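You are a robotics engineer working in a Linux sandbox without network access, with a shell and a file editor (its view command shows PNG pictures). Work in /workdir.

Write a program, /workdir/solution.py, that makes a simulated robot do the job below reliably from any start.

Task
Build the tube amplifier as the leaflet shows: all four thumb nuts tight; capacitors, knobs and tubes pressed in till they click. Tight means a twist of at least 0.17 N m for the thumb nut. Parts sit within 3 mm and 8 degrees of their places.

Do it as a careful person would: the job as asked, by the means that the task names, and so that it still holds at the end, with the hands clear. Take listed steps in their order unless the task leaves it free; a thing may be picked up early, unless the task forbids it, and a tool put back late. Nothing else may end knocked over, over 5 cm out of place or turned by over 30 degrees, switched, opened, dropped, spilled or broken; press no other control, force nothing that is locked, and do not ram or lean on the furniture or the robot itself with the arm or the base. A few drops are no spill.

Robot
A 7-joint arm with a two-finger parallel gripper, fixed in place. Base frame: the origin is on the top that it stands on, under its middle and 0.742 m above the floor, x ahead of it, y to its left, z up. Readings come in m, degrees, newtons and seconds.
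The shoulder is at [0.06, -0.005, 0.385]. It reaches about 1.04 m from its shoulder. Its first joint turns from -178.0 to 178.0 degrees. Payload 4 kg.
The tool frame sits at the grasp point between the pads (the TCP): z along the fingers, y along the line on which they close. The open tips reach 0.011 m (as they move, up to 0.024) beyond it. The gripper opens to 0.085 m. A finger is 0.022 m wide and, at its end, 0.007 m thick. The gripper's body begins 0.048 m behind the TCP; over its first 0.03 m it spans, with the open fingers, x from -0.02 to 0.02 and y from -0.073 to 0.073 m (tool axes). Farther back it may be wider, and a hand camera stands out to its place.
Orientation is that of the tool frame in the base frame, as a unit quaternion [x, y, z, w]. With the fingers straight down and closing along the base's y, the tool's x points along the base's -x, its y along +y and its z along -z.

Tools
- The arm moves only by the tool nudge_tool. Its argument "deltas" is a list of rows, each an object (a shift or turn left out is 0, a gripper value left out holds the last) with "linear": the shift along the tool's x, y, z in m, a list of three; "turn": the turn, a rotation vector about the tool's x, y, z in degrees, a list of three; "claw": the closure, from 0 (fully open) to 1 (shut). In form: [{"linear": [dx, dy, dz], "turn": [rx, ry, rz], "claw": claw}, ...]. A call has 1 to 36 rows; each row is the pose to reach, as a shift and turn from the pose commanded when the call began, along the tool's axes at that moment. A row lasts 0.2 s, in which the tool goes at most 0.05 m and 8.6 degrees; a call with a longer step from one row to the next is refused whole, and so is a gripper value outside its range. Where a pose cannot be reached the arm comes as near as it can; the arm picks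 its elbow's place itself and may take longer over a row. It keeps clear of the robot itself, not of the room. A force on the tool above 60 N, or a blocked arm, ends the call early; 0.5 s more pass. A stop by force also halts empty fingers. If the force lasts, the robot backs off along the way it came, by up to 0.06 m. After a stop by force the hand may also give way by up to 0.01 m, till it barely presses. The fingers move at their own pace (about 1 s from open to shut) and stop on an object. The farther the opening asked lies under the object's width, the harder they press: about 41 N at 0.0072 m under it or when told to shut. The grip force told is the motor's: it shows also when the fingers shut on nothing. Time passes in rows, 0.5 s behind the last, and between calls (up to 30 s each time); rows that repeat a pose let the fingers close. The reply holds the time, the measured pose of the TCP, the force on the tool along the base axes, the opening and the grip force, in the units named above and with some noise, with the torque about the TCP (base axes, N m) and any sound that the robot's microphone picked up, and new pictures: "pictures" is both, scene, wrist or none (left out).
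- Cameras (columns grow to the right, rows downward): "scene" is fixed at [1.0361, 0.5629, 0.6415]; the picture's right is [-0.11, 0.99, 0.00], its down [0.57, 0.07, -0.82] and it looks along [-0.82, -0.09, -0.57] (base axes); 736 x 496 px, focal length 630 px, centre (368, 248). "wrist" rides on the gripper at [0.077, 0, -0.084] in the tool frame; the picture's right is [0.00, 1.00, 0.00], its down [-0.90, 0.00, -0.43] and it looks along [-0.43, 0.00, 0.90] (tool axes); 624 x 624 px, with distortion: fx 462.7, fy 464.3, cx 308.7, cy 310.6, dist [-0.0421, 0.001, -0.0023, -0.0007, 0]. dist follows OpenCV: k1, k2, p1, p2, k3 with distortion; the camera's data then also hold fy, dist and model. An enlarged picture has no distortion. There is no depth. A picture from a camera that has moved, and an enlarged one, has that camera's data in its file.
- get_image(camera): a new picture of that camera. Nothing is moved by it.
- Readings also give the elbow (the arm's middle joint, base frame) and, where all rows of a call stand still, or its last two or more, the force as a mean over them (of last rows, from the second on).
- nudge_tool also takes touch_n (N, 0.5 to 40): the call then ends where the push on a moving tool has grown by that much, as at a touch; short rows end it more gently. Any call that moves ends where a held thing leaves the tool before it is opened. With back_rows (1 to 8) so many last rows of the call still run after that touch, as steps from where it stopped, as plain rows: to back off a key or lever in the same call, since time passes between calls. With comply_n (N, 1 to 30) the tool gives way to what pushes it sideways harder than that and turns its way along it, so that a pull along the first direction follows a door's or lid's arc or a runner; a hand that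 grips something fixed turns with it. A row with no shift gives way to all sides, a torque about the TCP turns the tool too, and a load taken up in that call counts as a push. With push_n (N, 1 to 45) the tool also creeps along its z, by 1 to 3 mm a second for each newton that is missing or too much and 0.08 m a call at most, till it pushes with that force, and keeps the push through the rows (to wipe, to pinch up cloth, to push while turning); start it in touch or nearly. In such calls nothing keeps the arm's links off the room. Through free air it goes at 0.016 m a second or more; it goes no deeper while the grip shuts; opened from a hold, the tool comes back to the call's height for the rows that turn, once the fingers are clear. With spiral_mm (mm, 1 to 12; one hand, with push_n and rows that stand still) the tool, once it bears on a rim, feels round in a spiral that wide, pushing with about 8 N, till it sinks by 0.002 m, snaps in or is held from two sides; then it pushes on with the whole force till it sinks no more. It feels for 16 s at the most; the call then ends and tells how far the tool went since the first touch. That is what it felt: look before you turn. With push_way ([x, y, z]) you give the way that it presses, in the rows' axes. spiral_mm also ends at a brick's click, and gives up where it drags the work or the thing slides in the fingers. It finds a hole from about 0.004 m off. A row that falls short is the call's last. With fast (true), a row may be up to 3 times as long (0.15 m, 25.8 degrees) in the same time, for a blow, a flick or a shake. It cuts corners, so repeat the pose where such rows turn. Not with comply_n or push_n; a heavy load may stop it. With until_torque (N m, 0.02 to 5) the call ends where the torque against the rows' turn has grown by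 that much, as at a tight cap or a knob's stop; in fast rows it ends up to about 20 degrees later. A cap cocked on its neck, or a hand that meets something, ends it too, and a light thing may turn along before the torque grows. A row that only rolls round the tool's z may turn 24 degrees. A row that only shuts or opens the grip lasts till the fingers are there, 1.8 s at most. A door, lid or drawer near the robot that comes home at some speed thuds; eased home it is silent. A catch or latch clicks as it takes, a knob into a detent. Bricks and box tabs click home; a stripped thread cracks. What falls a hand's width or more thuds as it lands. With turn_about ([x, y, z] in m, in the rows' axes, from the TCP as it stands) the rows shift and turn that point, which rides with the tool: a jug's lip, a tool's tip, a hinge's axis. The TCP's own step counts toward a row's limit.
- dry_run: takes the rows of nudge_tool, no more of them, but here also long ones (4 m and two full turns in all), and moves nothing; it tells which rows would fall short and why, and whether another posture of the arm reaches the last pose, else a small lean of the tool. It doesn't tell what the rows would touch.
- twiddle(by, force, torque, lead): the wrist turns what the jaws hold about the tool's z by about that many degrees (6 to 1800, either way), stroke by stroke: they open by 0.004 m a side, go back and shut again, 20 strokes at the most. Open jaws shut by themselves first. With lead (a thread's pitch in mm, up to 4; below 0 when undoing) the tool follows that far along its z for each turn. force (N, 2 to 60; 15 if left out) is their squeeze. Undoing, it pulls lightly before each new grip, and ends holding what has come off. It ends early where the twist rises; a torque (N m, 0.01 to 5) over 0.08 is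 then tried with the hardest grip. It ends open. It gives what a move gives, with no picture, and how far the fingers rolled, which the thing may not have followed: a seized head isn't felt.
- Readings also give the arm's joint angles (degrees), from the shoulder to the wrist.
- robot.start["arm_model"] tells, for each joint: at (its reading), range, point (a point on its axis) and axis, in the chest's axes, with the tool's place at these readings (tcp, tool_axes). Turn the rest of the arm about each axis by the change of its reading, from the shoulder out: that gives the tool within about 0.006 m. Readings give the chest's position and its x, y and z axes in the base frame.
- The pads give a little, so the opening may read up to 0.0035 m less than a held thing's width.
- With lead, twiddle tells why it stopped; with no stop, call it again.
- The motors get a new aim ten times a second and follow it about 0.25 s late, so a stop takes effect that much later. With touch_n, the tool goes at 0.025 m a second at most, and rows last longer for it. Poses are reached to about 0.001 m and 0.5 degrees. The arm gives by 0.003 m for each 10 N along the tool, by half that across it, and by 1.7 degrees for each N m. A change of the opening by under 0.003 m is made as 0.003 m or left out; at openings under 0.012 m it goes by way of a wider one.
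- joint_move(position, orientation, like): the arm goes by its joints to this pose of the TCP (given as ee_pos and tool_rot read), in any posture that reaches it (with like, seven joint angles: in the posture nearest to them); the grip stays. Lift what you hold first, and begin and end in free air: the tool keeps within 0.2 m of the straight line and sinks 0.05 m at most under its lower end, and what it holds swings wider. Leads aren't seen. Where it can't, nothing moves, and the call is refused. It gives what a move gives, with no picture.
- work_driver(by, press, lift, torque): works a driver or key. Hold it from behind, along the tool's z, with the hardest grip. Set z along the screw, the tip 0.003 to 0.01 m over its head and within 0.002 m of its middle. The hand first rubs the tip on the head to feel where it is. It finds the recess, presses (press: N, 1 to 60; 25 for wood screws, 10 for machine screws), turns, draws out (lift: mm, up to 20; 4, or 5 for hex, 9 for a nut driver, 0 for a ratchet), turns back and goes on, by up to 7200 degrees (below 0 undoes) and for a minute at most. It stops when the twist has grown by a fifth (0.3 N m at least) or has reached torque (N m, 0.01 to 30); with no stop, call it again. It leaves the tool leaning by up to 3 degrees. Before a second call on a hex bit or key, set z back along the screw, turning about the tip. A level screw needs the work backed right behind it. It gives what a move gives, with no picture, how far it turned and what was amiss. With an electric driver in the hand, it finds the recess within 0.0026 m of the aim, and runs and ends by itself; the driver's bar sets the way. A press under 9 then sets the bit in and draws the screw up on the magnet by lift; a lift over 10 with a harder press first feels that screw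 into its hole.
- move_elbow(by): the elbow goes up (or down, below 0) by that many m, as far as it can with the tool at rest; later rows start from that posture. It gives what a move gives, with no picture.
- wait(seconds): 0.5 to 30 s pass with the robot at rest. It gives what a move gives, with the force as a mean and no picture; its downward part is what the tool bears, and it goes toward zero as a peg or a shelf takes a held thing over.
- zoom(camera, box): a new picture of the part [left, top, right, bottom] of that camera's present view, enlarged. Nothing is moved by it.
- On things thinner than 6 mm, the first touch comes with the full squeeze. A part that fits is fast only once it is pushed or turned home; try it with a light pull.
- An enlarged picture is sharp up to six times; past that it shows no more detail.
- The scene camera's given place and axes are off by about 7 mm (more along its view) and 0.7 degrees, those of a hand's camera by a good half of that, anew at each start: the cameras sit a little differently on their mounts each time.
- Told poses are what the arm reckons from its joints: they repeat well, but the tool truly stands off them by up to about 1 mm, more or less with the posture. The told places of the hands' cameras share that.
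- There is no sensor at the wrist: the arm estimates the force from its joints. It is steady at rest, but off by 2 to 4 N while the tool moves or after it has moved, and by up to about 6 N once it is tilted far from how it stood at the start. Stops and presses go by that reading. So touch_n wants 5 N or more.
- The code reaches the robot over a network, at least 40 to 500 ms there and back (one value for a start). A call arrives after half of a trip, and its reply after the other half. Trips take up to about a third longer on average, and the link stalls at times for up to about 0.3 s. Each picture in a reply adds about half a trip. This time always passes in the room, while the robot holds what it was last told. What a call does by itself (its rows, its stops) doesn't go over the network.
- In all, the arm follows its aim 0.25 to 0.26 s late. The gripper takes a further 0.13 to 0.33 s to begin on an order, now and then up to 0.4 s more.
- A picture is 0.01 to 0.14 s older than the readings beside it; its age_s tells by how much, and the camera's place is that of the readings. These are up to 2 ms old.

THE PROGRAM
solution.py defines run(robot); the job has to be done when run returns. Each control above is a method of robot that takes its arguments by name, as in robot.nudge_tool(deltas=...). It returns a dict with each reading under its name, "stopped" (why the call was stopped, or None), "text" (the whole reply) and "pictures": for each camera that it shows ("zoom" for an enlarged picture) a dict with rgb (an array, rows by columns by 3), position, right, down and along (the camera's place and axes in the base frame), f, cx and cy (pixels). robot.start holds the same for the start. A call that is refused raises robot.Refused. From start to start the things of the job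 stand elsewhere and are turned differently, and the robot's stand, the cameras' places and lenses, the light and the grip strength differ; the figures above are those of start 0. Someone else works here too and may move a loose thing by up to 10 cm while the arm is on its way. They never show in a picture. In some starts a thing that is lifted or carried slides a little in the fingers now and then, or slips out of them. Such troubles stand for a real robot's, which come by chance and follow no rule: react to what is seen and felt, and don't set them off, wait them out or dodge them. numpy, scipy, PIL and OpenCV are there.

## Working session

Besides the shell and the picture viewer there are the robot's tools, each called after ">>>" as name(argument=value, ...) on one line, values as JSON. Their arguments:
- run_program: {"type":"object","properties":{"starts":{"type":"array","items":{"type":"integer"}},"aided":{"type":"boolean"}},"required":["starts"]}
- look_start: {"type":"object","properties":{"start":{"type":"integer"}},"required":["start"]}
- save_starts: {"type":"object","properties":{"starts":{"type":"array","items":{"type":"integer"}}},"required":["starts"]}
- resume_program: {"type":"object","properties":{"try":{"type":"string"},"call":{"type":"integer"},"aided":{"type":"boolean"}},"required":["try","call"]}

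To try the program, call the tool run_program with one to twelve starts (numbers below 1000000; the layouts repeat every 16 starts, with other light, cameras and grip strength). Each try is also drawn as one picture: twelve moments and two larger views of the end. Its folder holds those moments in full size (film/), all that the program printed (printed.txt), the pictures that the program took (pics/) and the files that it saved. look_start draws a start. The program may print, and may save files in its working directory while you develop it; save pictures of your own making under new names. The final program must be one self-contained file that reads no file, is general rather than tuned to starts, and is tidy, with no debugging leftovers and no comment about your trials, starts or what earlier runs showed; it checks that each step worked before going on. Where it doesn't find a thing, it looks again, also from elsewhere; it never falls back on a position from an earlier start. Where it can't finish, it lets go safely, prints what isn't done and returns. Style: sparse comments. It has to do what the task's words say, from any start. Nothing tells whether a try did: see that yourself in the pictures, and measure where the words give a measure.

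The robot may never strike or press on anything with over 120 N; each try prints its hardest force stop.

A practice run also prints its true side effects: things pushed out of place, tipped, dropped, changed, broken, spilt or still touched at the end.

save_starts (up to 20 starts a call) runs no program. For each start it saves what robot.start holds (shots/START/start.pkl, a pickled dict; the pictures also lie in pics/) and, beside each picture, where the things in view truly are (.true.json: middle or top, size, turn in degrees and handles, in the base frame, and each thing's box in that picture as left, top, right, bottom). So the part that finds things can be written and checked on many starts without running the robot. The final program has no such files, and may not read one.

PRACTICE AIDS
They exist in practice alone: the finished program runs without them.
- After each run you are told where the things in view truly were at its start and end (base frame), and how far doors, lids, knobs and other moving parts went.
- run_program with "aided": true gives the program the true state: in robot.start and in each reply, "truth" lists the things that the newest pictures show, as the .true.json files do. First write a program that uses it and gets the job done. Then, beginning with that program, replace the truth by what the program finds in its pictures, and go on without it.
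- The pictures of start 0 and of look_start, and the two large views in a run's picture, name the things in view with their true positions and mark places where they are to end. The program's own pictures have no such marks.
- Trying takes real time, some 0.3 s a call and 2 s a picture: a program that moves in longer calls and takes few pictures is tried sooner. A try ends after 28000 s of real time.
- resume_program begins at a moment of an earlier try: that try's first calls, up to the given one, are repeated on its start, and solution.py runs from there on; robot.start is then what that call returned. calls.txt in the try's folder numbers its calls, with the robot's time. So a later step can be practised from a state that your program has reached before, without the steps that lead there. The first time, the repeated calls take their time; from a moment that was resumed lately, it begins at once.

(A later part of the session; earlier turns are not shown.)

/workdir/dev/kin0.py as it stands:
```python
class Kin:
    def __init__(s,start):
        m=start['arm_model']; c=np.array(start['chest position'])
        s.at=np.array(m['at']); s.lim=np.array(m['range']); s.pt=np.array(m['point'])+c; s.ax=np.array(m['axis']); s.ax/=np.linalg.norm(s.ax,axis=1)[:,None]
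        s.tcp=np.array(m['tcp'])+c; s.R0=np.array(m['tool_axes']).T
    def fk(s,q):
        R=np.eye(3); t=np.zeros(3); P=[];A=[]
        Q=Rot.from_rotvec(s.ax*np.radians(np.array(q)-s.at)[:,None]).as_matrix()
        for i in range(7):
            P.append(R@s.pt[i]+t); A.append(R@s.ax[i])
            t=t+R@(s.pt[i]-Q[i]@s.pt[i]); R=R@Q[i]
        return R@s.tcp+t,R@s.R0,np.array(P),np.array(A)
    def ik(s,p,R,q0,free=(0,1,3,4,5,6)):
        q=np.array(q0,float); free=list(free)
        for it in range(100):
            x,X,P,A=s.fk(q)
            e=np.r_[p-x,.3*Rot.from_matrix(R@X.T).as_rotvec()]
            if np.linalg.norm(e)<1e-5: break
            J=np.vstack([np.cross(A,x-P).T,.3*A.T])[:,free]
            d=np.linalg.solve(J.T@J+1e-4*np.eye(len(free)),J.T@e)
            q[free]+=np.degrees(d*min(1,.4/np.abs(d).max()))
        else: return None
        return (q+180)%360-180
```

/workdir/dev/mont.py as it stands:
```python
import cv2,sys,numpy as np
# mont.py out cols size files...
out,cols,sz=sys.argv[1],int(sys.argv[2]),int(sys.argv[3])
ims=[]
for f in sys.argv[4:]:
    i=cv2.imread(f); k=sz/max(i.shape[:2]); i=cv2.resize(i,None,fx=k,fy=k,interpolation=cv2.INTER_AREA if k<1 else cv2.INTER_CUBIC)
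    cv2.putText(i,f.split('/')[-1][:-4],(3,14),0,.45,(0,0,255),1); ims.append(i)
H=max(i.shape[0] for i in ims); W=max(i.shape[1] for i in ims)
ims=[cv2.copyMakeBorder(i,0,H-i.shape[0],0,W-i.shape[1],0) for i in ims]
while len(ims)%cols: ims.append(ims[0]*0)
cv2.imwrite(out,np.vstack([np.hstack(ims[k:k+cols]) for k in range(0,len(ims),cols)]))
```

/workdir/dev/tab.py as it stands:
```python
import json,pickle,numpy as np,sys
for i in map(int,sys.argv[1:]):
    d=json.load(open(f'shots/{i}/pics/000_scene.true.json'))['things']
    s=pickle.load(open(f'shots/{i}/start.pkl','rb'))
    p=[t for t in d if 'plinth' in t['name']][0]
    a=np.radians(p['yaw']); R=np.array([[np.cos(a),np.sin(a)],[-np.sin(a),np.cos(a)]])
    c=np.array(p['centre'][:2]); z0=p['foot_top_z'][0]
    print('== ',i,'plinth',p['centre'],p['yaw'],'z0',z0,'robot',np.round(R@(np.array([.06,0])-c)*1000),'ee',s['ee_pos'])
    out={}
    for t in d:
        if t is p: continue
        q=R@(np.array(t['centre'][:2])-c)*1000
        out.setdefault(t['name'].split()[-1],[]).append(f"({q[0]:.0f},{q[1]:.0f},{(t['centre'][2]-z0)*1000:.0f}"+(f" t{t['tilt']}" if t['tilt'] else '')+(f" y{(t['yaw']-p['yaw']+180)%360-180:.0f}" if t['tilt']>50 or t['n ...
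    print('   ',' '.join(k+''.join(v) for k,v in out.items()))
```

>>> run_program(starts=[6], aided=true)

```text
start 6: the program ran to its end; ended at 213 s after 34 calls; force stops 0; side effects: none; picture: runs/004_start6/film.png
truly, at the start (base frame, m): amplifier plinth middle [0.493, 0.274, 0.044], turned -5.0 degrees; circuit board middle [0.239, 0.364, 0.03], turned -5.0 degrees; cover plate middle [0.763, 0.267, 0.026], turned -5.0 degrees; brass spacer middle [0.154, 0.235, 0.021], turned -5.0 degrees; brass spacer middle [0.204, 0.231, 0.021], turned -5.0 degrees; brass spacer middle [0.369, 0.072, 0.012], turned -41.0 degrees; brass spacer middle [0.34, 0.095, 0.012], turned -2.0 degrees; capacitor middle [0.538, 0.384, 0.016], turned -149.0 degrees; capacitor middle [0.635, 0.402, 0.016], turned -123.0 degrees; thumb nut middle [0.641, 0.156, 0.013], turned -28.0 degrees; thumb nut middle [0.711, 0.004, 0.004], turned -95.0 degrees; thumb nut middle [0.732, 0.108, 0.013], turned -4.0 degrees; thumb nut middle [0.879, 0.12, 0.013], turned 113.0 degrees; amplifier tube middle [0.687, 0.384, 0.045], turned -5.0 degrees; amplifier tube middle [0.769, 0.417, 0.02], turned 2.0 degrees; control knob middle [0.354, 0.116, 0.009], turned 179.0 degrees
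truly, at the end (base frame, m): amplifier plinth middle [0.493, 0.274, 0.044], turned -5.0 degrees; circuit board middle [0.239, 0.364, 0.03], turned -5.0 degrees; cover plate middle [0.763, 0.267, 0.026], turned -5.0 degrees; brass spacer middle [0.154, 0.235, 0.021], turned -5.0 degrees; brass spacer middle [0.204, 0.231, 0.021], turned -5.0 degrees; brass spacer middle [0.369, 0.072, 0.012], turned -41.0 degrees; brass spacer middle [0.34, 0.095, 0.012], turned -2.0 degrees; capacitor middle [0.538, 0.384, 0.016], turned -149.0 degrees; capacitor middle [0.635, 0.402, 0.016], turned -123.0 degrees; thumb nut middle [0.641, 0.156, 0.013], turned -28.0 degrees; thumb nut middle [0.711, 0.004, 0.004], turned -95.0 degrees; thumb nut middle [0.732, 0.108, 0.013], turned -4.0 degrees; thumb nut middle [0.879, 0.12, 0.013], turned 113.0 degrees; amplifier tube middle [0.687, 0.384, 0.045], turned -5.0 degrees; amplifier tube middle [0.769, 0.417, 0.02], turned 2.0 degrees; control knob middle [0.354, 0.116, 0.009], turned 179.0 degrees
jm [  69.   44.    0.   88.    6.   69. -167.] [  70.   44.    2.   88.    5.   69. -165.] [ 0.2  0.  -0.4] 15.7 9.7 None
jm [  46.   25.    0.  144. -110.   13.  -33.] [  47.   25.    2.  144. -107.   14.  -35.] [-0.  -0.2 -0.3] 23.6 4.7 None
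jm [ 86.  31.   0. 118.  27.  34.  66.] [ 85.  31.  -1. 118.  28.  34.  66.] [ 0.2 -0.2 -0.5] 31.6 4.8 None
jm [  42.   51.    0.   69.   14.   76. -142.] [  44.   51.    3.   69.   12.   76. -140.] [-0.4  0.6  0. ] 43.3 6.8 None
jm [ 11.  35.   0. 110. -34.  35. -78.] [ 11.  35.   1. 109. -35.  35. -77.] [-0.  -0.6  0.2] 47.8 2.5 None
jm [ 46.  31.   0. 113.  24.  28. 108.] [ 43.  31.  -3. 113.  27.  29. 105.] [-0.3 -0.3  0.1] 58.2 5.8 None
no ik None
jm [  6.  68.   0.  39. -20.  71. -95.] [  6.  68.   1.  39. -21.  71. -94.] [-0.5  0.1 -0. ] 69.6 6.3 None
jm [ 27.  55.   0.  65.  10.  48. 142.] [ 27.  55.   0.  65.  10.  48. 142.] [ 0.  -0.4 -0.3] 82.8 7.6 None
jm [  14.   48.    0.   78.    0.   55. -169.] [  16.   48.    4.   78.   -3.   54. -167.] [-0.1 -0.3 -0.1] 99.6 10.1 None
no ik None
jm [ 28.  26.   0. 129.  -1.  25.  88.] [ 26.  26.  -3. 129.   2.  25.  85.] [-0.2  0.3 -0.4] 113.6 7.6 None
jm [ 74.  17.   0. 143.  -1.  20. 132.] [ 71.  17.  -4. 144.   3.  19. 128.] [-0.6 -0.4 -0.1] 117.0 1.8 None
jm [  18.   21.    0.  139.    0.   20. -173.] [  25.   21.   10.  139.  -11.   21. -161.] [-0.1 -0.1  0.3] 132.9 8.5 None
no ik [ 3.88798620e+01  4.89664585e+01  0.00000000e+00  7.49989941e+01
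 -3.16960675e-02  5.64988532e+01  1.76131708e+02]
no ik [ 3.48476294e+01  6.12756387e+01  0.00000000e+00  4.75807756e+01
  5.47469483e-03  7.16091690e+01 -1.79855337e+02]
jm [ 32.  68.   0.  28.  -0.  85. 163.] [ 32.  68.  -3.  28.   3.  85. 162.] [-0.1 -0.2 -0. ] 150.4 10.1 None
no ik None
jm [  23.   19.    0.   79.   -9.   78. -117.] [  24.   19.    2.   79.   -9.   78. -116.] [-0.  -0.2 -0.1] 165.7 8.6 None
jm [ 51.   8.   0.  94.   3.  69. 164.] [ 49.   8.  -2.  94.   3.  69. 164.] [-0.1  0.1 -0.2] 180.9 8.8 None
jm [  66.   -1.    0.  123.    4.   68. -163.] [  62.   -1.   -4.  123.    4.   68. -162.] [0.1 0.1 0.3] 198.5 9.9 None
jm [ 62.  -3.   0. 125. -12.  57.  90.] [ 61.  -3.  -1. 125. -12.  57.  90.] [-0.1 -0.2 -0.7] 212.4 7.8 None
taken
```

```bash
cd /workdir; ls runs/004_start6/pics/*.png | xargs -n1 basename | tr '\n' ' '; python3 dev/mont.py dev/a.png 3 624 $(ls runs/004_start6/pics/*zoom.png | head -6);  python3 dev/mont.py dev/b.png 3 500 $(ls runs/004_start6/pics/*zoom.png | tail -n +7)  $(ls runs/004_start6/pics/*wrist.png | tail -n 4 | sed -n '1p;3p')
```

```text
000_scene.png 000_wrist.png 003_zoom.png 006_zoom.png 009_zoom.png 012_zoom.png 014_zoom.png 017_zoom.png 020_zoom.png 023_zoom.png 026_zoom.png 029_zoom.png 031_zoom.png 034_zoom.png 037_zoom.png 040_wrist.png 043_wrist.png 046_wrist.png 049_wrist.png 
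```

View /workdir/dev/a.png

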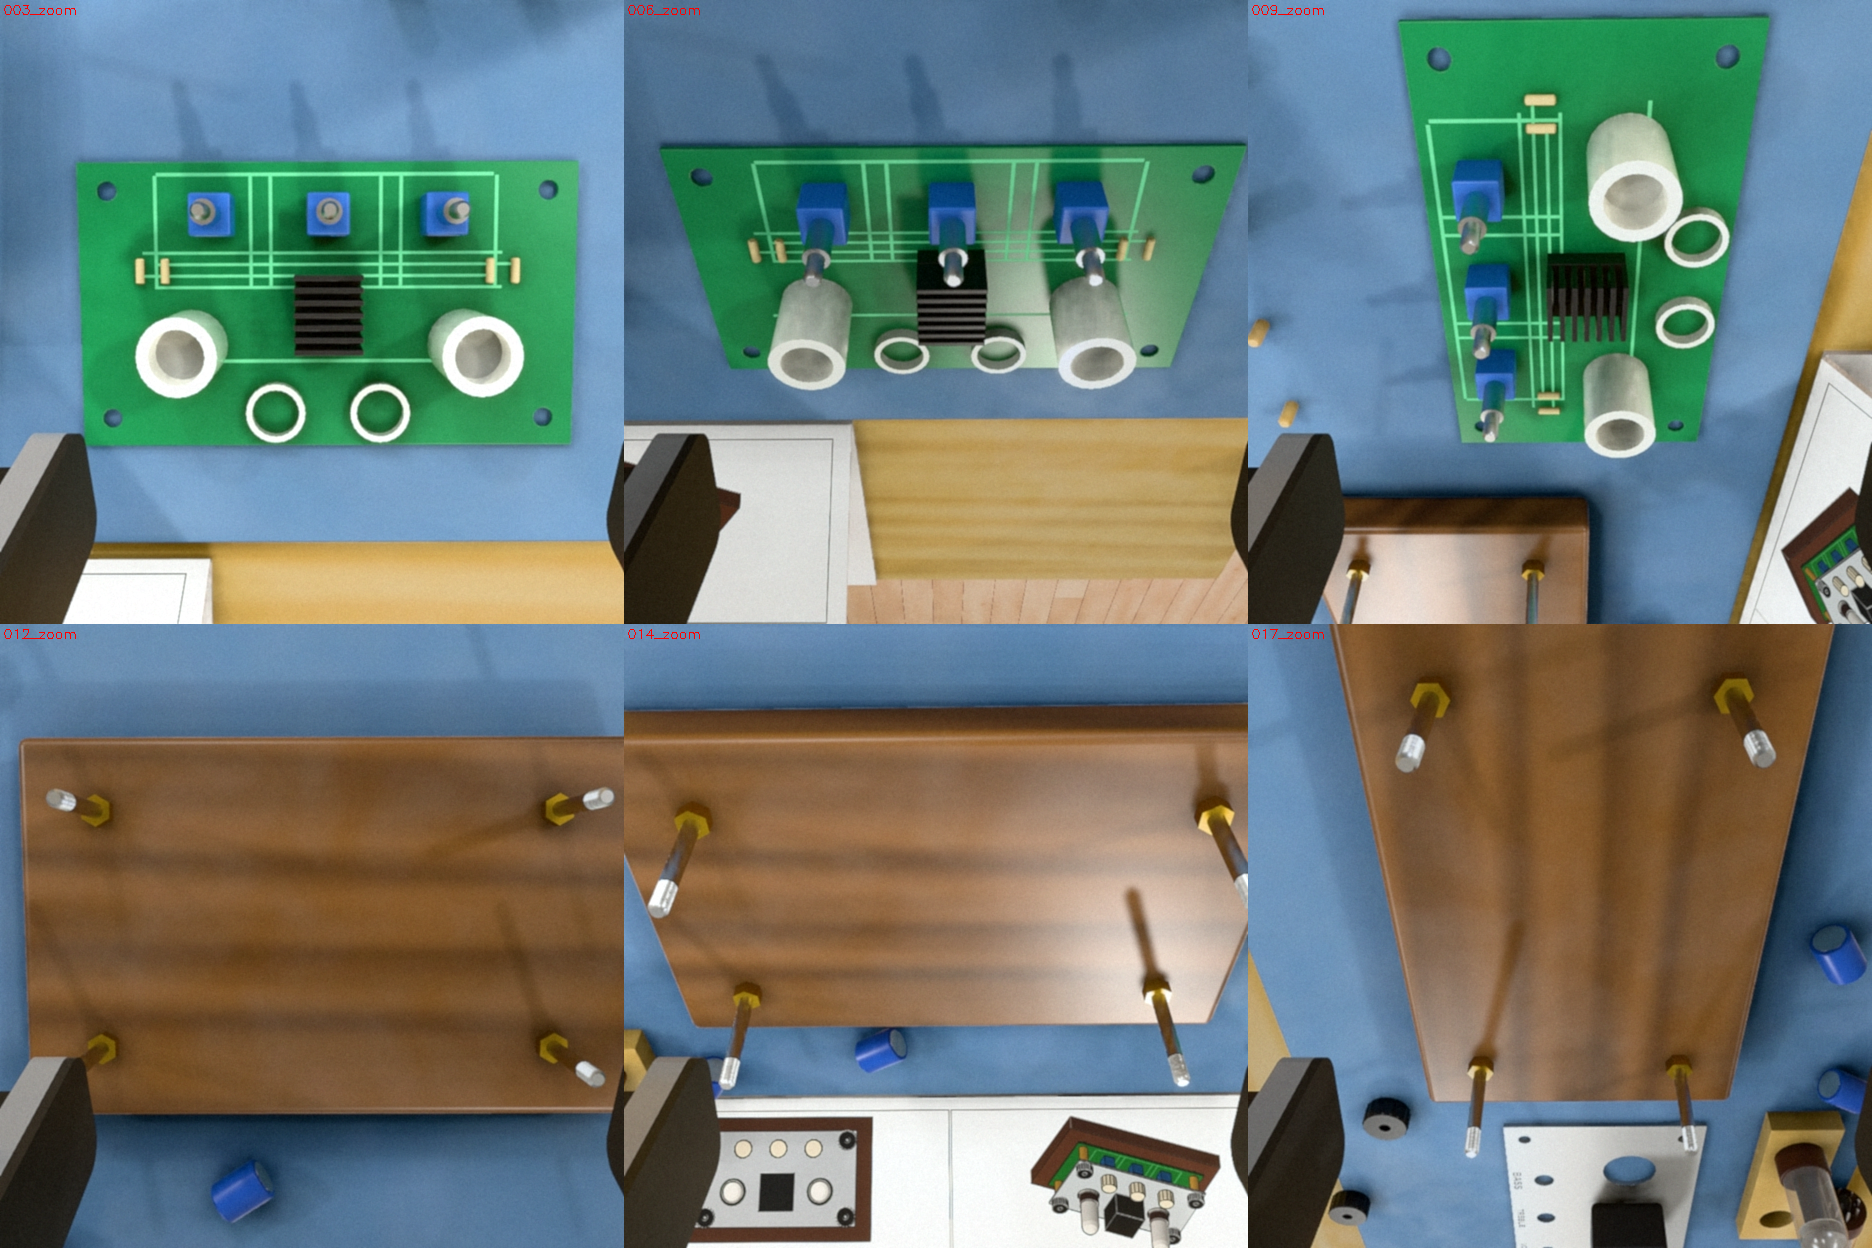

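View /workdir/dev/b.png

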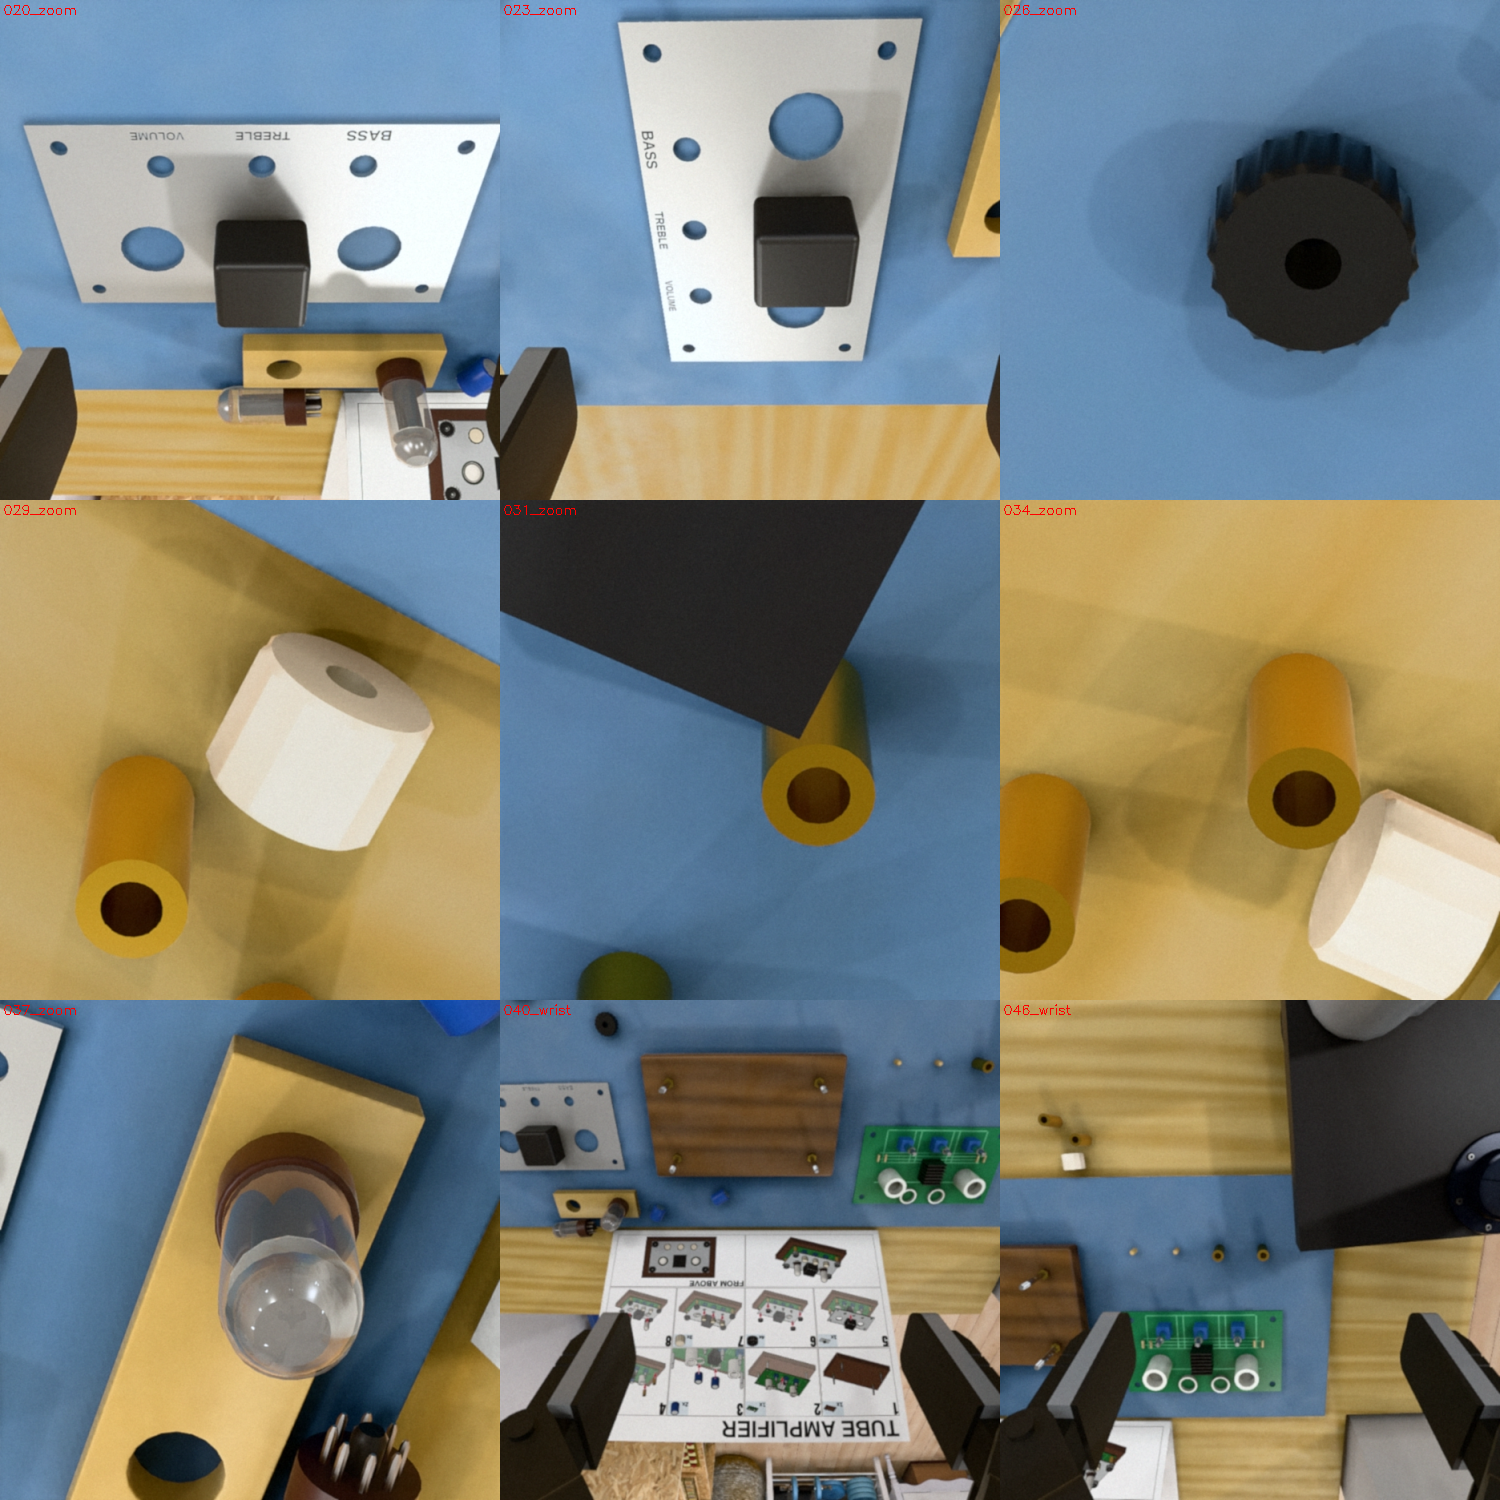

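```bash
cd /workdir
cat > dev/ba.py <<'E'
import numpy as np,json
from scipy.optimize import least_squares
from scipy.spatial.transform import Rotation as Rot
np.set_printoptions(precision=2,suppress=True,linewidth=150)
O={'003':(0,0,1,dict(h1=(106.5,190.5),h2=(548.5,189),h3=(113,418),h4=(543,416.5),c1=(76,162),c2=(578.5,160.5),c4=(570.5,444),s1=(197,211),s2=(330,210),s3=(463,210),k1=(176,357),k2=(483,355),r1=(275.5,412.5),r2=(380,412),f1=(296,276),f2=(362,276),f3=(296,355),f4=(362,355),p1=(307,193),p2=(350,235))),
'006':(624,0,1,dict(h1=(701,177),h2=(1203,174),h3=(752,351),h4=(1149,350),c1=(660,149),c4=(1170,366),s1=(813,280),s2=(954,279),s3=(1095,279),k1=(807,364),k2=(1096,363),r1=(902,355),r2=(998,355),f1=(917,289),f2=(987,289),f3=(919,346),f4=(985,346),p1=(929,210),p2=(975,246))),
'009':(1248,0,1,dict(h2=(1438,59),h4=(1727,57),h3=(1675,425),c2=(1399,19),c4=(1769,16),c1=(1461,442),s3=(1469,243),s2=(1483,351),s1=(1491,435),k2=(1635,201),k1=(1620,432),r2=(1696,240),r1=(1685,325),f2=(1547,282),f4=(1631,282),f1=(1549,341),f3=(1627,341))),
'012':(0,624,1,dict(t1=(53,798),t2=(607,796),t4=(598,1080),x1=(94,809),x2=(561,808),x3=(101,1050),x4=(554,1049),P1=(20,739))),
'014':(624,624,1,dict(t1=(658,908),t3=(727,1085),t4=(1183,1082),x1=(692,825),x2=(1216,821),x3=(747,1000),x4=(1158,996),P3=(695,1027),P4=(1210,1023))),
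'017':(1248,624,1,dict(t2=(1407,761),t4=(1764,758),t1=(1472,1153),t3=(1691,1148),x2=(1430,701),x4=(1735,698),x1=(1481,1071),x3=(1680,1069),P1=(1434,1101),P3=(1730,1099))),
'020':(0,0,1.248,dict(a1=(58.5,148),a2=(466.5,147),a3=(99,289),a4=(422,289),b1=(160.5,166.5),b2=(262,166),b3=(363,166),d1=(153,248.5),d2=(369.5,248),g1=(214,266),g2=(310,266),g3=(217,327),g4=(306,327),H1=(243,349),H2=(446,350),H3=(244,387),H4=(284,369))),
'023':(500,0,1.248,dict(a2=(652,53),a4=(887,50),a1=(688.5,348),a3=(845,347.5),b3=(686.5,149),b2=(694,230),b1=(700.5,296),d2=(806,126),g2=(756,238),g4=(859,238),g1=(757,307),g3=(852,307))),
'037':(0,1000,1.248,dict(H2=(233,1052),H4=(176,1471))),
}
C={k:json.load(open(f'runs/004_start6/pics/{k}_zoom.json')) for k in O}
names=sorted({n for o in O.values() for n in o[3]}); names=[n for n in names if sum(n in o[3] for o in O.values())>1]
def res(x):
    out=[x[:3]/.01*.3,x[3:6]/.02*.3]
    for k,(ox,oy,s,d) in O.items():
        c=C[k]; R=np.array([c['right'],c['down'],c['along']]).T
        p=np.array(c['position'])+R@x[:3]; R=R@Rot.from_rotvec(x[3:6]).as_matrix()
        for n,uv in d.items():
            if n not in names: continue
            i=names.index(n); q=R.T@(x[6+3*i:9+3*i]-p)
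            out.append(q[:2]/q[2]*c['f']+[c['cx'],c['cy']]-(np.array(uv)-[ox,oy])*s)
    return np.concatenate(out)
r=least_squares(res,np.r_[np.zeros(6),np.tile([.45,.3,.0],len(names))],loss='soft_l1')
print(r.x[:3]*1000,np.degrees(r.x[3:6]),np.abs(r.fun).mean())
P=dict(zip(names,r.x[6:].reshape(-1,3)*1000))
for g,ref in (('hcskrfp','h'),('txP','t'),('abdgH','a')):
    c=np.mean([P[ref+i] for i in '1234'],0); d=P[ref+'1']+P[ref+'3']-P[ref+'2']-P[ref+'4']; a=np.arctan2(d[1],d[0]); print(ref,c,np.degrees(a)); c[2]=7
    print('  '.join(f"{n}{Rot.from_euler('z',-a).apply(P[n]-c).round(1)}" for n in names if n[0] in g))
E
python3 dev/ba.py
```

```text
[ -6.12   2.48 -10.3 ] [ 0.07 -0.52  0.19] 0.4397462320028638
h [239.69 364.61   8.95] -4.762165961483534
c1[104.7 -60.4   1.8]  c2[-105.4  -60.     0.5]  c4[-105.1   60.5    1.3]  f1[ 13.1 -13.2  25.9]  f2[-13.6 -12.9  24.3]  f3[13.  18.1 26.6]  f4[-13.9  18.7  24. ]  h1[ 92.6 -48.4   1.8]  h2[-92.7 -48.3   2. ]  h3[92.5 48.4  1.7]  h4[-92.5  48.3   2.3]  k1[57.8 17.  36.5]  k2[-58.   16.7  37.1]  p1[  8.2 -45.6  19.2]  p2[ -8.7 -29.   19.3]  r1[22.  45.3  7. ]  r2[-22.1  45.2   7.2]  s1[ 47.2 -37.3  46.5]  s2[ -0.3 -37.2  46.4]  s3[-47.9 -37.2  46.4]
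t [493.31 274.22  82.67] -4.915786743633558
P1[124.8 -77.   24.1]  P3[125.7  79.1  22.9]  t1[ 93.3 -48.1  74.8]  t2[-92.7 -48.2  75.9]  t3[92.  48.1 75.6]  t4[-92.6  48.2  76.4]  x1[ 92.9 -48.1  30.9]  x2[-92.2 -48.4  32.4]  x3[92.9 49.3 30.3]  x4[-92.1  48.5  32.4]
a [763.87 267.41  10.48] -4.860300834934846
H2[-112.7   88.3   17.6]  H4[-15.3 108.7  17.8]  a1[ 92.6 -48.5   3.4]  a2[-92.6 -48.4   3.4]  a3[92.7 48.5  3.4]  a4[-92.7  48.4   3.7]  b1[ 47.4 -38.    3.5]  b2[ -0.1 -38.1   3.3]  b3[-47.3 -37.9   3.2]  d2[-58.2  16.9   2.4]  g1[22.3 -5.8 37.1]  g2[-22.1  -6.1  37.7]  g3[23.2 41.3 36.5]  g4[-22.9  39.3  38.9]
```

>>> save_starts(starts=[16,17,18,19,22,30,31,32,1006,999999])

```text
shots/16: start.pkl, pics/000_scene.true.json, pics/000_wrist.true.json
shots/17: start.pkl, pics/000_scene.true.json, pics/000_wrist.true.json
shots/18: start.pkl, pics/000_scene.true.json, pics/000_wrist.true.json
shots/19: start.pkl, pics/000_scene.true.json, pics/000_wrist.true.json
shots/22: start.pkl, pics/000_scene.true.json, pics/000_wrist.true.json
shots/30: start.pkl, pics/000_scene.true.json, pics/000_wrist.true.json
shots/31: start.pkl, pics/000_scene.true.json, pics/000_wrist.true.json
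shots/32: start.pkl, pics/000_scene.true.json, pics/000_wrist.true.json
shots/1006: start.pkl, pics/000_scene.true.json, pics/000_wrist.true.json
shots/999999: start.pkl, pics/000_scene.true.json, pics/000_wrist.true.json
```

```bash
cd /workdir; python3 dev/tab.py 0 16 32 6 22 14 30 1006 15 31 999999 | cut -c1-330; python3 dev/mont.py dev/a.png 3 520 shots/{0,16,32,15,31,999999}/pics/000_scene.png
```

```text
==  0 plinth [0.159, 0.549, 0.044] 42.0 z0 0.007 robot [-441. -342.] ee [0.4862, 0.211, 0.3409]
    board(-261,69,23 y0) plate(270,16,19 y0) spacer(-335,-66,14)(-285,-65,14)(-133,-205,5)(-221,-236,5) capacitor(-90,140,9 t90 y-96)(-33,129,9 t90 y-108) nut(157,-194,-3)(295,-175,-3)(348,-155,3 t35)(260,-241,-3) tube(94,116,14 t92 y-145)(248,191,9 t104 y32) knob(106,-123,9)
==  16 plinth [0.159, 0.549, 0.044] 42.0 z0 0.007 robot [-441. -342.] ee [0.3919, 0.3002, 0.3054]
    board(-261,69,23 y0) plate(270,16,19 y0) spacer(-335,-66,14)(-285,-65,14)(-133,-205,5)(-221,-236,5) capacitor(-90,140,9 t90 y-96)(-33,129,9 t90 y-108) nut(157,-194,-3)(295,-175,-3)(348,-155,3 t35)(260,-241,-3) tube(94,116,14 t92 y-145)(248,191,9 t104 y32) knob(106,-123,9)
==  32 plinth [0.159, 0.549, 0.044] 42.0 z0 0.007 robot [-441. -342.] ee [-0.0003, 0.4776, 0.3224]
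    board(-261,69,23 y0) plate(270,16,19 y0) spacer(-335,-66,14)(-285,-65,14)(-133,-205,5)(-221,-236,5) capacitor(-90,140,9 t90 y-96)(-33,129,9 t90 y-108) nut(157,-194,-3)(295,-175,-3)(348,-155,3 t35)(260,-241,-3) tube(94,116,14 t92 y-145)(248,191,9 t104 y32) knob(106,-123,9)
==  6 plinth [0.493, 0.274, 0.044] -5.0 z0 0.007 robot [-407. -311.] ee [0.4194, 0.3461, 0.2913]
    board(-261,68,23 y0) plate(270,17,19 y0) spacer(-334,-68,14)(-284,-68,14)(-106,-212,5)(-137,-192,5) capacitor(35,114,9 t90 y-144)(130,140,9 t90 y-118) nut(158,-105,6)(241,-250,-3)(253,-145,6)(398,-120,6) tube(184,126,38)(262,167,13 t92 y7) knob(-125,-170,2 t90 y-176)
==  22 plinth [0.493, 0.274, 0.044] -5.0 z0 0.007 robot [-407. -311.] ee [0.5408, 0.1464, 0.3047]
    board(-261,68,23 y0) plate(270,17,19 y0) spacer(-334,-68,14)(-284,-68,14)(-106,-212,5)(-137,-192,5) capacitor(35,114,9 t90 y-144)(130,140,9 t90 y-118) nut(158,-105,6)(241,-250,-3)(253,-145,6)(398,-120,6) tube(184,126,38)(262,167,13 t92 y7) knob(-125,-170,2 t90 y-176)
==  14 plinth [0.366, 0.422, 0.043] -167.0 z0 0.006 robot [393. 342.] ee [0.3545, 0.3665, 0.2811]
    board(281,-67,23 y179) plate(-248,-4,19 y179) spacer(357,67,14)(307,69,14)(29,171,5)(78,194,5) capacitor(25,-117,9 t90 y-84)(-10,-123,11) nut(-174,164,3 t41)(-208,99,6)(-286,168,3 t33)(-220,179,-3) tube(-68,-132,13 t92 y55)(-233,-155,13 t92 y-4) knob(-29,208,0)
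==  30 plinth [0.366, 0.422, 0.043] -167.0 z0 0.006 robot [393. 342.] ee [0.4109, 0.3279, 0.3085]
    board(281,-67,23 y179) plate(-249,-5,19 y179) spacer(357,67,14)(308,68,14)(29,171,5)(78,194,5) capacitor(25,-117,9 t90 y-84)(-10,-123,11) nut(-174,164,3 t41)(-208,99,6)(-285,167,3 t33)(-220,179,-3) tube(-68,-133,13 t92 y55)(-233,-155,13 t92 y-4) knob(-28,208,0)
==  1006 plinth [0.366, 0.422, 0.043] -167.0 z0 0.006 robot [393. 342.] ee [0.4864, 0.2422, 0.3358]
    board(281,-67,23 y179) plate(-248,-4,19 y179) spacer(357,67,14)(307,69,14)(29,171,5)(78,194,5) capacitor(25,-117,9 t90 y-84)(-10,-123,11) nut(-174,164,3 t41)(-208,99,6)(-286,168,3 t33)(-220,179,-3) tube(-68,-132,13 t92 y55)(-233,-155,13 t92 y-4) knob(-29,208,0)
==  15 plinth [0.45, 0.268, 0.042] 0.0 z0 0.006 robot [-390. -268.] ee [0.5629, 0.04, 0.2824]
    board(-244,121,23 y-3) plate(283,42,18 y-3) spacer(-325,-10,14)(-275,-12,14)(-205,-95,14)(-175,-17,14) capacitor(-51,193,9 t90 y-111)(152,141,9 t90 y179) nut(177,-200,-3)(396,-109,6)(323,-131,3 t37)(280,-116,6) tube(98,177,13 t92 y69)(273,152,37) knob(17,-173,-1)
==  31 plinth [0.45, 0.268, 0.042] 0.0 z0 0.006 robot [-390. -268.] ee [0.4667, 0.2783, 0.3465]
    board(-244,121,23 y-3) plate(283,42,18 y-3) spacer(-325,-10,14)(-275,-12,14)(-205,-95,14)(-175,-17,14) capacitor(-51,193,9 t90 y-111)(152,141,9 t90 y179) nut(177,-200,-3)(396,-109,6)(323,-131,3 t37)(280,-116,6) tube(98,177,13 t92 y69)(273,152,37) knob(17,-173,-1)
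==  999999 plinth [0.45, 0.268, 0.042] 0.0 z0 0.006 robot [-390. -268.] ee [0.5357, 0.091, 0.2903]
    board(-244,121,23 y-3) plate(283,42,18 y-3) spacer(-325,-10,14)(-275,-12,14)(-205,-95,14)(-175,-17,14) capacitor(-51,193,9 t90 y-111)(152,141,9 t90 y179) nut(177,-200,-3)(396,-109,6)(323,-131,3 t37)(280,-116,6) tube(98,177,13 t92 y69)(273,152,37) knob(17,-173,-1)
```

View /workdir/dev/a.png

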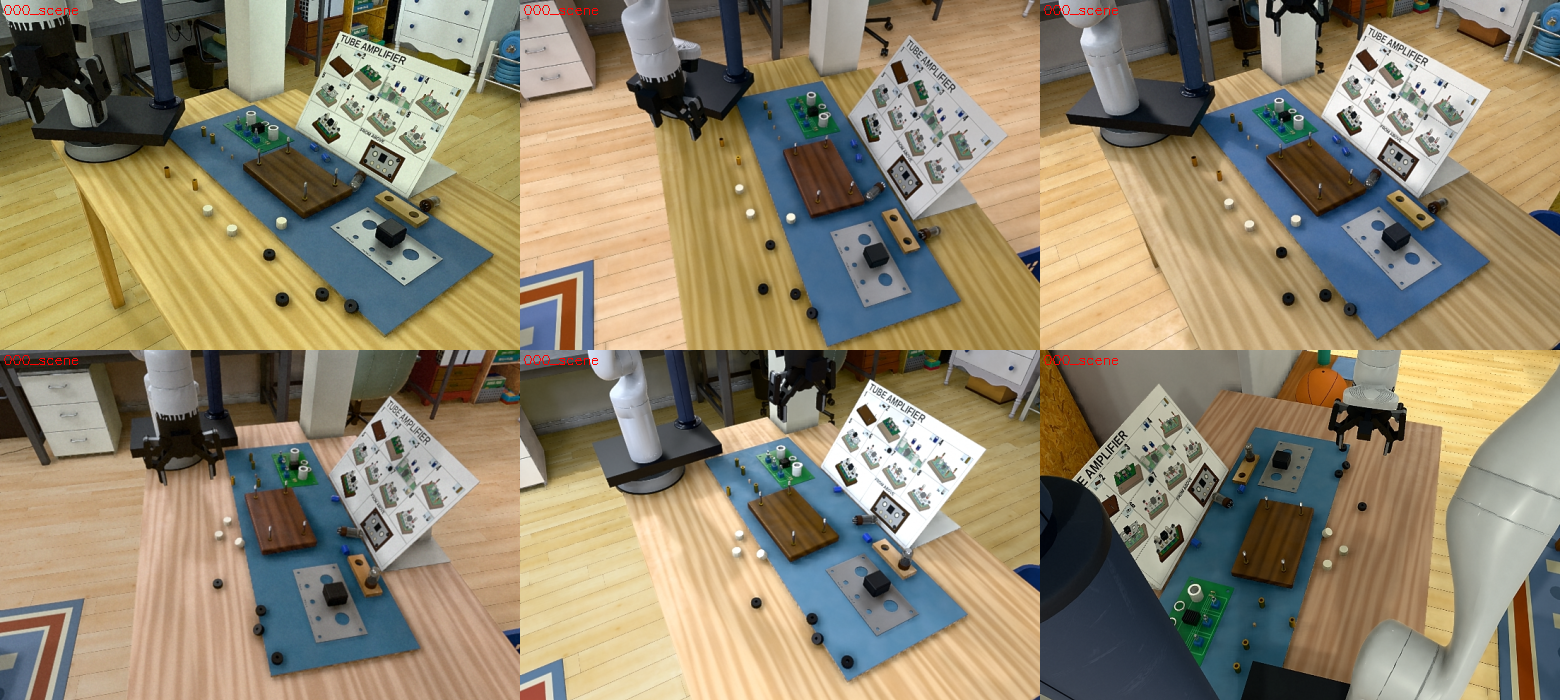

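```bash
cd /workdir; cat > dev/o1.py <<'E'
import numpy as np,json,pickle,cv2
def ortho(c,T,z,x0,x1,y0,y1,s):
    X,Y=np.meshgrid(np.arange(x0,x1,s),np.arange(y1,y0,-s))
    a=np.radians(T[2]); P=np.stack([T[0]+np.cos(a)*X-np.sin(a)*Y,T[1]+np.sin(a)*X+np.cos(a)*Y,z+0*X],-1)-c['position']
    d=P@c['along']; u=P@c['right']/d; v=P@c['down']/d
    if 'dist' in c:
        k=1+c['dist'][0]*np.minimum(u*u+v*v,2); u*=k; v*=k
    return cv2.remap(c['rgb'],(u*c['f']+c['cx']).astype('f'),(v*c.get('fy',c['f'])+c['cy']).astype('f'),1)[...,::-1].copy()
ims=[]
for i in (1,7,8,11,13,999999):
    s=pickle.load(open(f'shots/{i}/start.pkl','rb')); d=json.load(open(f'shots/{i}/pics/000_scene.true.json'))['things']
    b=[t for t in d if 'board' in t['name']][0]; p=[t for t in d if 'plate' in t['name']][0]
    v=np.subtract(p['centre'],b['centre']); a=np.arctan2(v[1],v[0])-np.arctan2(-55,530)
    c=np.array(b['centre'][:2])-np.array([[np.cos(a),-np.sin(a)],[np.sin(a),np.cos(a)]])@[-.26,.07]
    im=ortho(s['pictures']['scene'],[*c,np.degrees(a)],b['foot_top_z'][0],-.7,.7,-.5,.5,.002)
    for x in range(0,700,50): cv2.line(im,(x,0),(x,500),(0,0,255) if x==350 else (90,90,90),1)
    for y in range(0,500,50): cv2.line(im,(0,y),(700,y),(0,0,255) if y==250 else (90,90,90),1)
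    ims.append(im); print(i,s['pictures']['scene']['position'])
cv2.imwrite('dev/a.png',np.vstack([np.hstack(ims[k:k+2]) for k in (0,2,4)]))
E
python3 dev/o1.py
```

```text
1 [ 1.1482 -0.2225  1.1789]
7 [ 1.0722 -0.3623  1.2282]
8 [1.032  0.0099 0.9292]
11 [0.9149 0.4717 0.8689]
13 [1.344  0.1982 1.0725]
999999 [-0.1032  0.0806  0.8148]
```

View /workdir/dev/a.png

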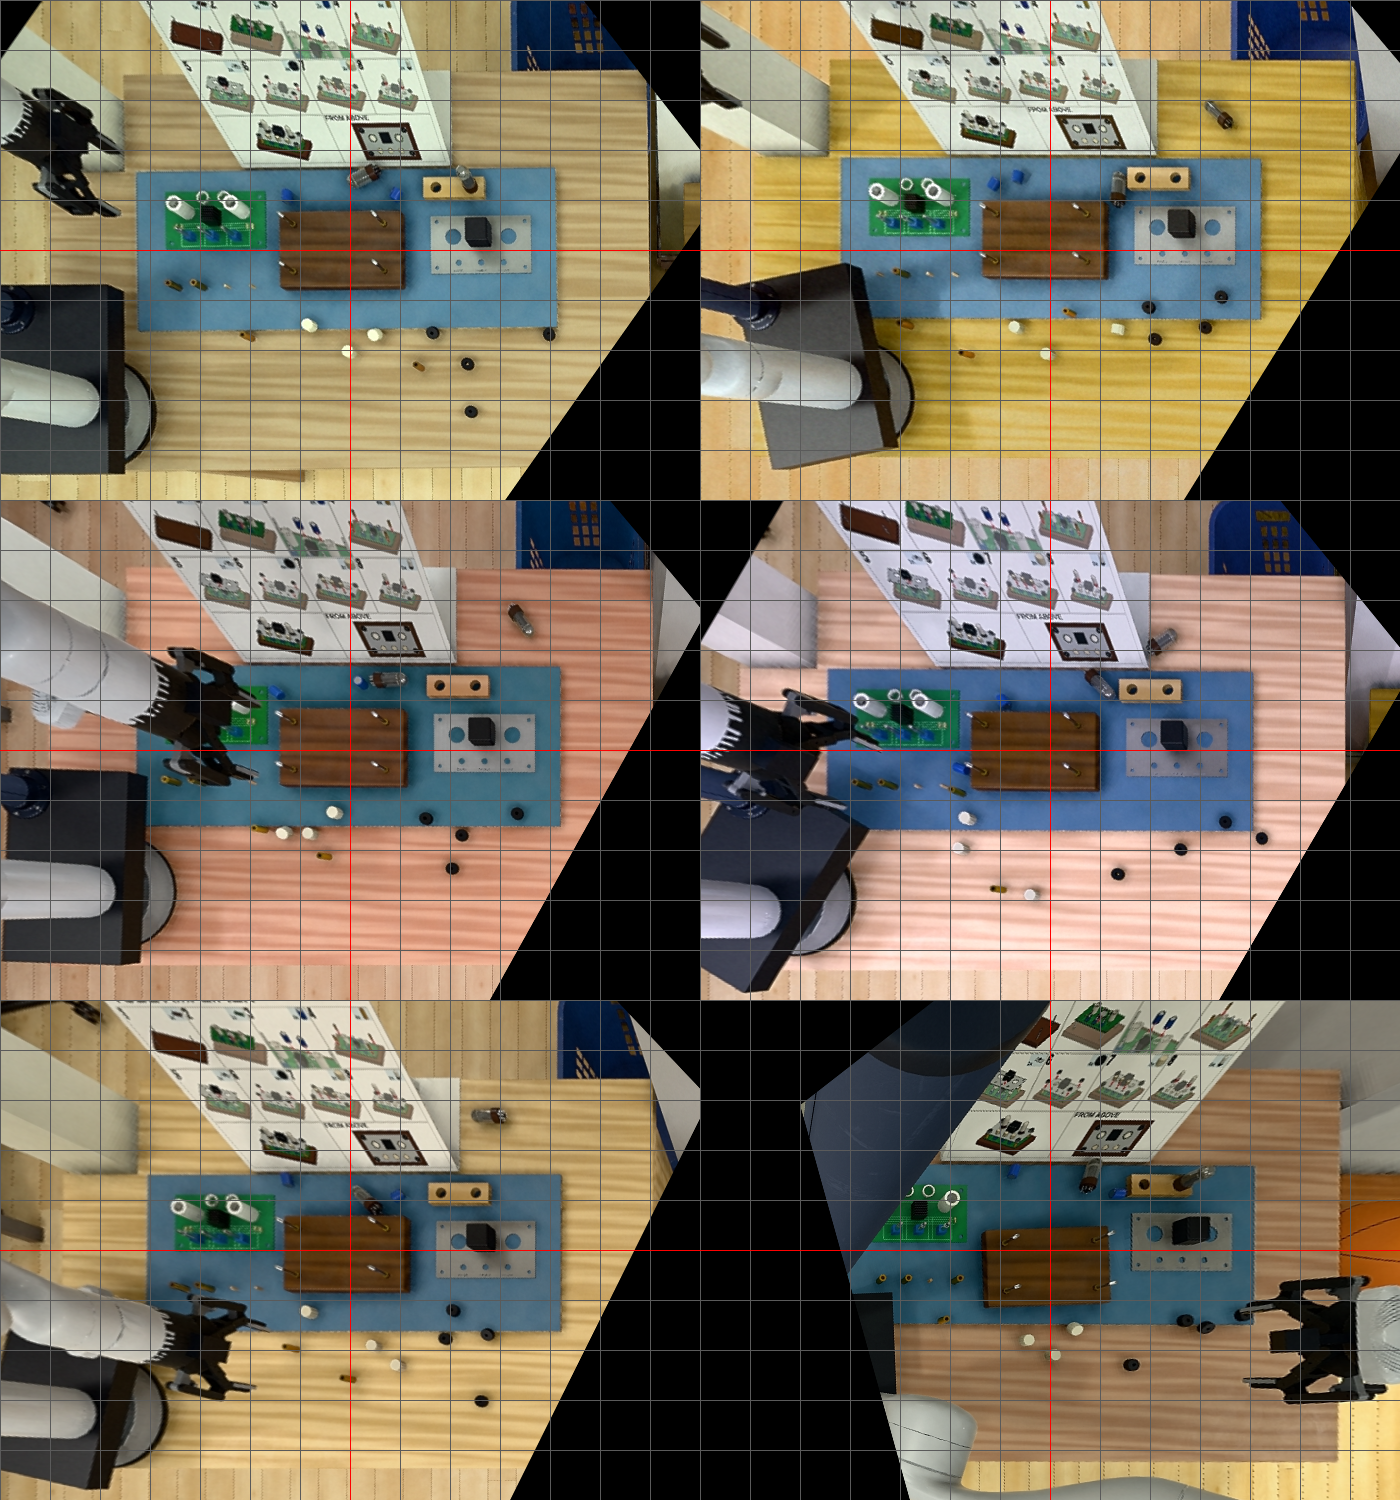

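```bash
cd /workdir; cat > dev/tri.py <<'E'
import numpy as np,json,pickle
def frame(i):
    d=json.load(open(f'shots/{i}/pics/000_scene.true.json'))['things']
    b=[t for t in d if 'board' in t['name']][0]; p=[t for t in d if 'plate' in t['name']][0]
    v=np.subtract(p['centre'],b['centre']); a=np.arctan2(v[1],v[0])-np.arctan2(-55,530)
    R=np.array([[np.cos(a),-np.sin(a),0],[np.sin(a),np.cos(a),0],[0,0,1]])
    return R,np.r_[b['centre'][:2],b['foot_top_z'][0]]-R@[-.26,.07,0]
def tri(obs,work=False):
    A=np.zeros((3,3));b=np.zeros(3)
    for i,(u,v) in obs.items():
        u-=736*(i%2); v-=496*(i%4//2)
        c=pickle.load(open(f'shots/{i}/start.pkl','rb'))['pictures']['scene']
        d=c['along']+c['right']*(u-c['cx'])/c['f']+c['down']*(v-c['cy'])/c['f']; d/=np.linalg.norm(d); o=c['position']
        if work: R,t=frame(i); d=R.T@d; o=R.T@(o-t)
        M=np.eye(3)-np.outer(d,d); A+=M; b+=M@o
    return (np.linalg.solve(A,b)*1000).round()
if __name__=='__main__':
  print('A',tri({1:(851,176),2:(132,657),3:(822,697),4:(97,252),7:(878,732),8:(89,152)}))
  print('Ab',tri({1:(856,191),2:(136,672),3:(826,712),4:(103,273)}))
  print('B',tri({1:(998,108),2:(305,622),3:(1010,664),4:(236,156),7:(1006,652),8:(260,117)}))
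  print('D',tri({1:(812,122),2:(120,611),3:(816,656),4:(5,216),7:(825,682),8:(79,108)}))
  print('pole',tri({1:(937,78),2:(258,590),3:(964,632),4:(162,148),7:(943,626),0:(231,148)}))
  print('TL',tri({0:(483,44),1:(1201,22),2:(518,541),3:(1216,560),4:(427,38),7:(1181,563),8:(457,29)},1))
  print('TR',tri({0:(672,108),1:(1342,150),2:(687,653),3:(1389,638),4:(627,101),7:(1313,679),8:(597,162)},1))
  print('BR',tri({0:(583,280),1:(1261,256),2:(556,802),3:(1309,788),4:(555,266),7:(1231,793),8:(494,280)},1))
  print('BL',tri({0:(420,188),1:(1142,136),2:(440,674),3:(1160,690),4:(376,179),7:(1123,669),8:(386,141)},1))
  print('pillar',tri({0:(352,146),2:(390,622),3:(1092,649),4:(301,141),7:(1073,613)},1),tri({0:(402,137),2:(446,614),3:(1142,638),4:(338,122),7:(1117,596)},1))
  for i in range(16):
    R,t=frame(i); print(i,t.round(3),round(np.degrees(np.arctan2(R[1,0],R[0,0])),1),(R.T@-t).round(3))
E
python3 dev/tri.py
```

```text
A [ 125. -128.  122.]
Ab [ 128. -135.   78.]
B [109. 223.  95.]
D [ -83. -132.  106.]
pole [-45. 166. 105.]
TL [-217.  334.  254.]
TR [203. 332. 250.]
BR [206. 187.  -9.]
BL [-242.  206.  -36.]
pillar [-472.  190.  -22.] [-491.  353.  -46.]
0 [0.159 0.549 0.007] 42.1 [-0.486 -0.3   -0.007]
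1 [0.504 0.316 0.   ] 0.4 [-0.506 -0.312  0.   ]
2 [0.475 0.267 0.005] -2.9 [-0.461 -0.291 -0.005]
3 [0.412 0.408 0.009] 10.3 [-0.479 -0.327 -0.009]
4 [0.48  0.199 0.002] -12.7 [-0.425 -0.299 -0.002]
5 [0.421 0.419 0.002] 11.7 [-0.497 -0.325 -0.002]
6 [0.493 0.274 0.007] -4.6 [-0.469 -0.312 -0.007]
7 [0.446 0.222 0.004] -11.8 [-0.392 -0.309 -0.004]
8 [0.452 0.296 0.008] 1.9 [-0.462 -0.28  -0.008]
9 [0.221 0.518 0.009] 33.5 [-0.471 -0.31  -0.009]
10 [0.23  0.526 0.   ] 31.7 [-0.472 -0.327  0.   ]
11 [0.262 0.495 0.003] 31.5 [-0.483 -0.285 -0.003]
12 [0.427 0.362 0.007] 8.8 [-0.477 -0.292 -0.007]
13 [0.412 0.417 0.002] 13.0 [-0.496 -0.314 -0.002]
14 [0.346 0.41  0.006] 12.2 [-0.425 -0.328 -0.006]
15 [0.463 0.307 0.006] -2.6 [-0.448 -0.328 -0.006]
```

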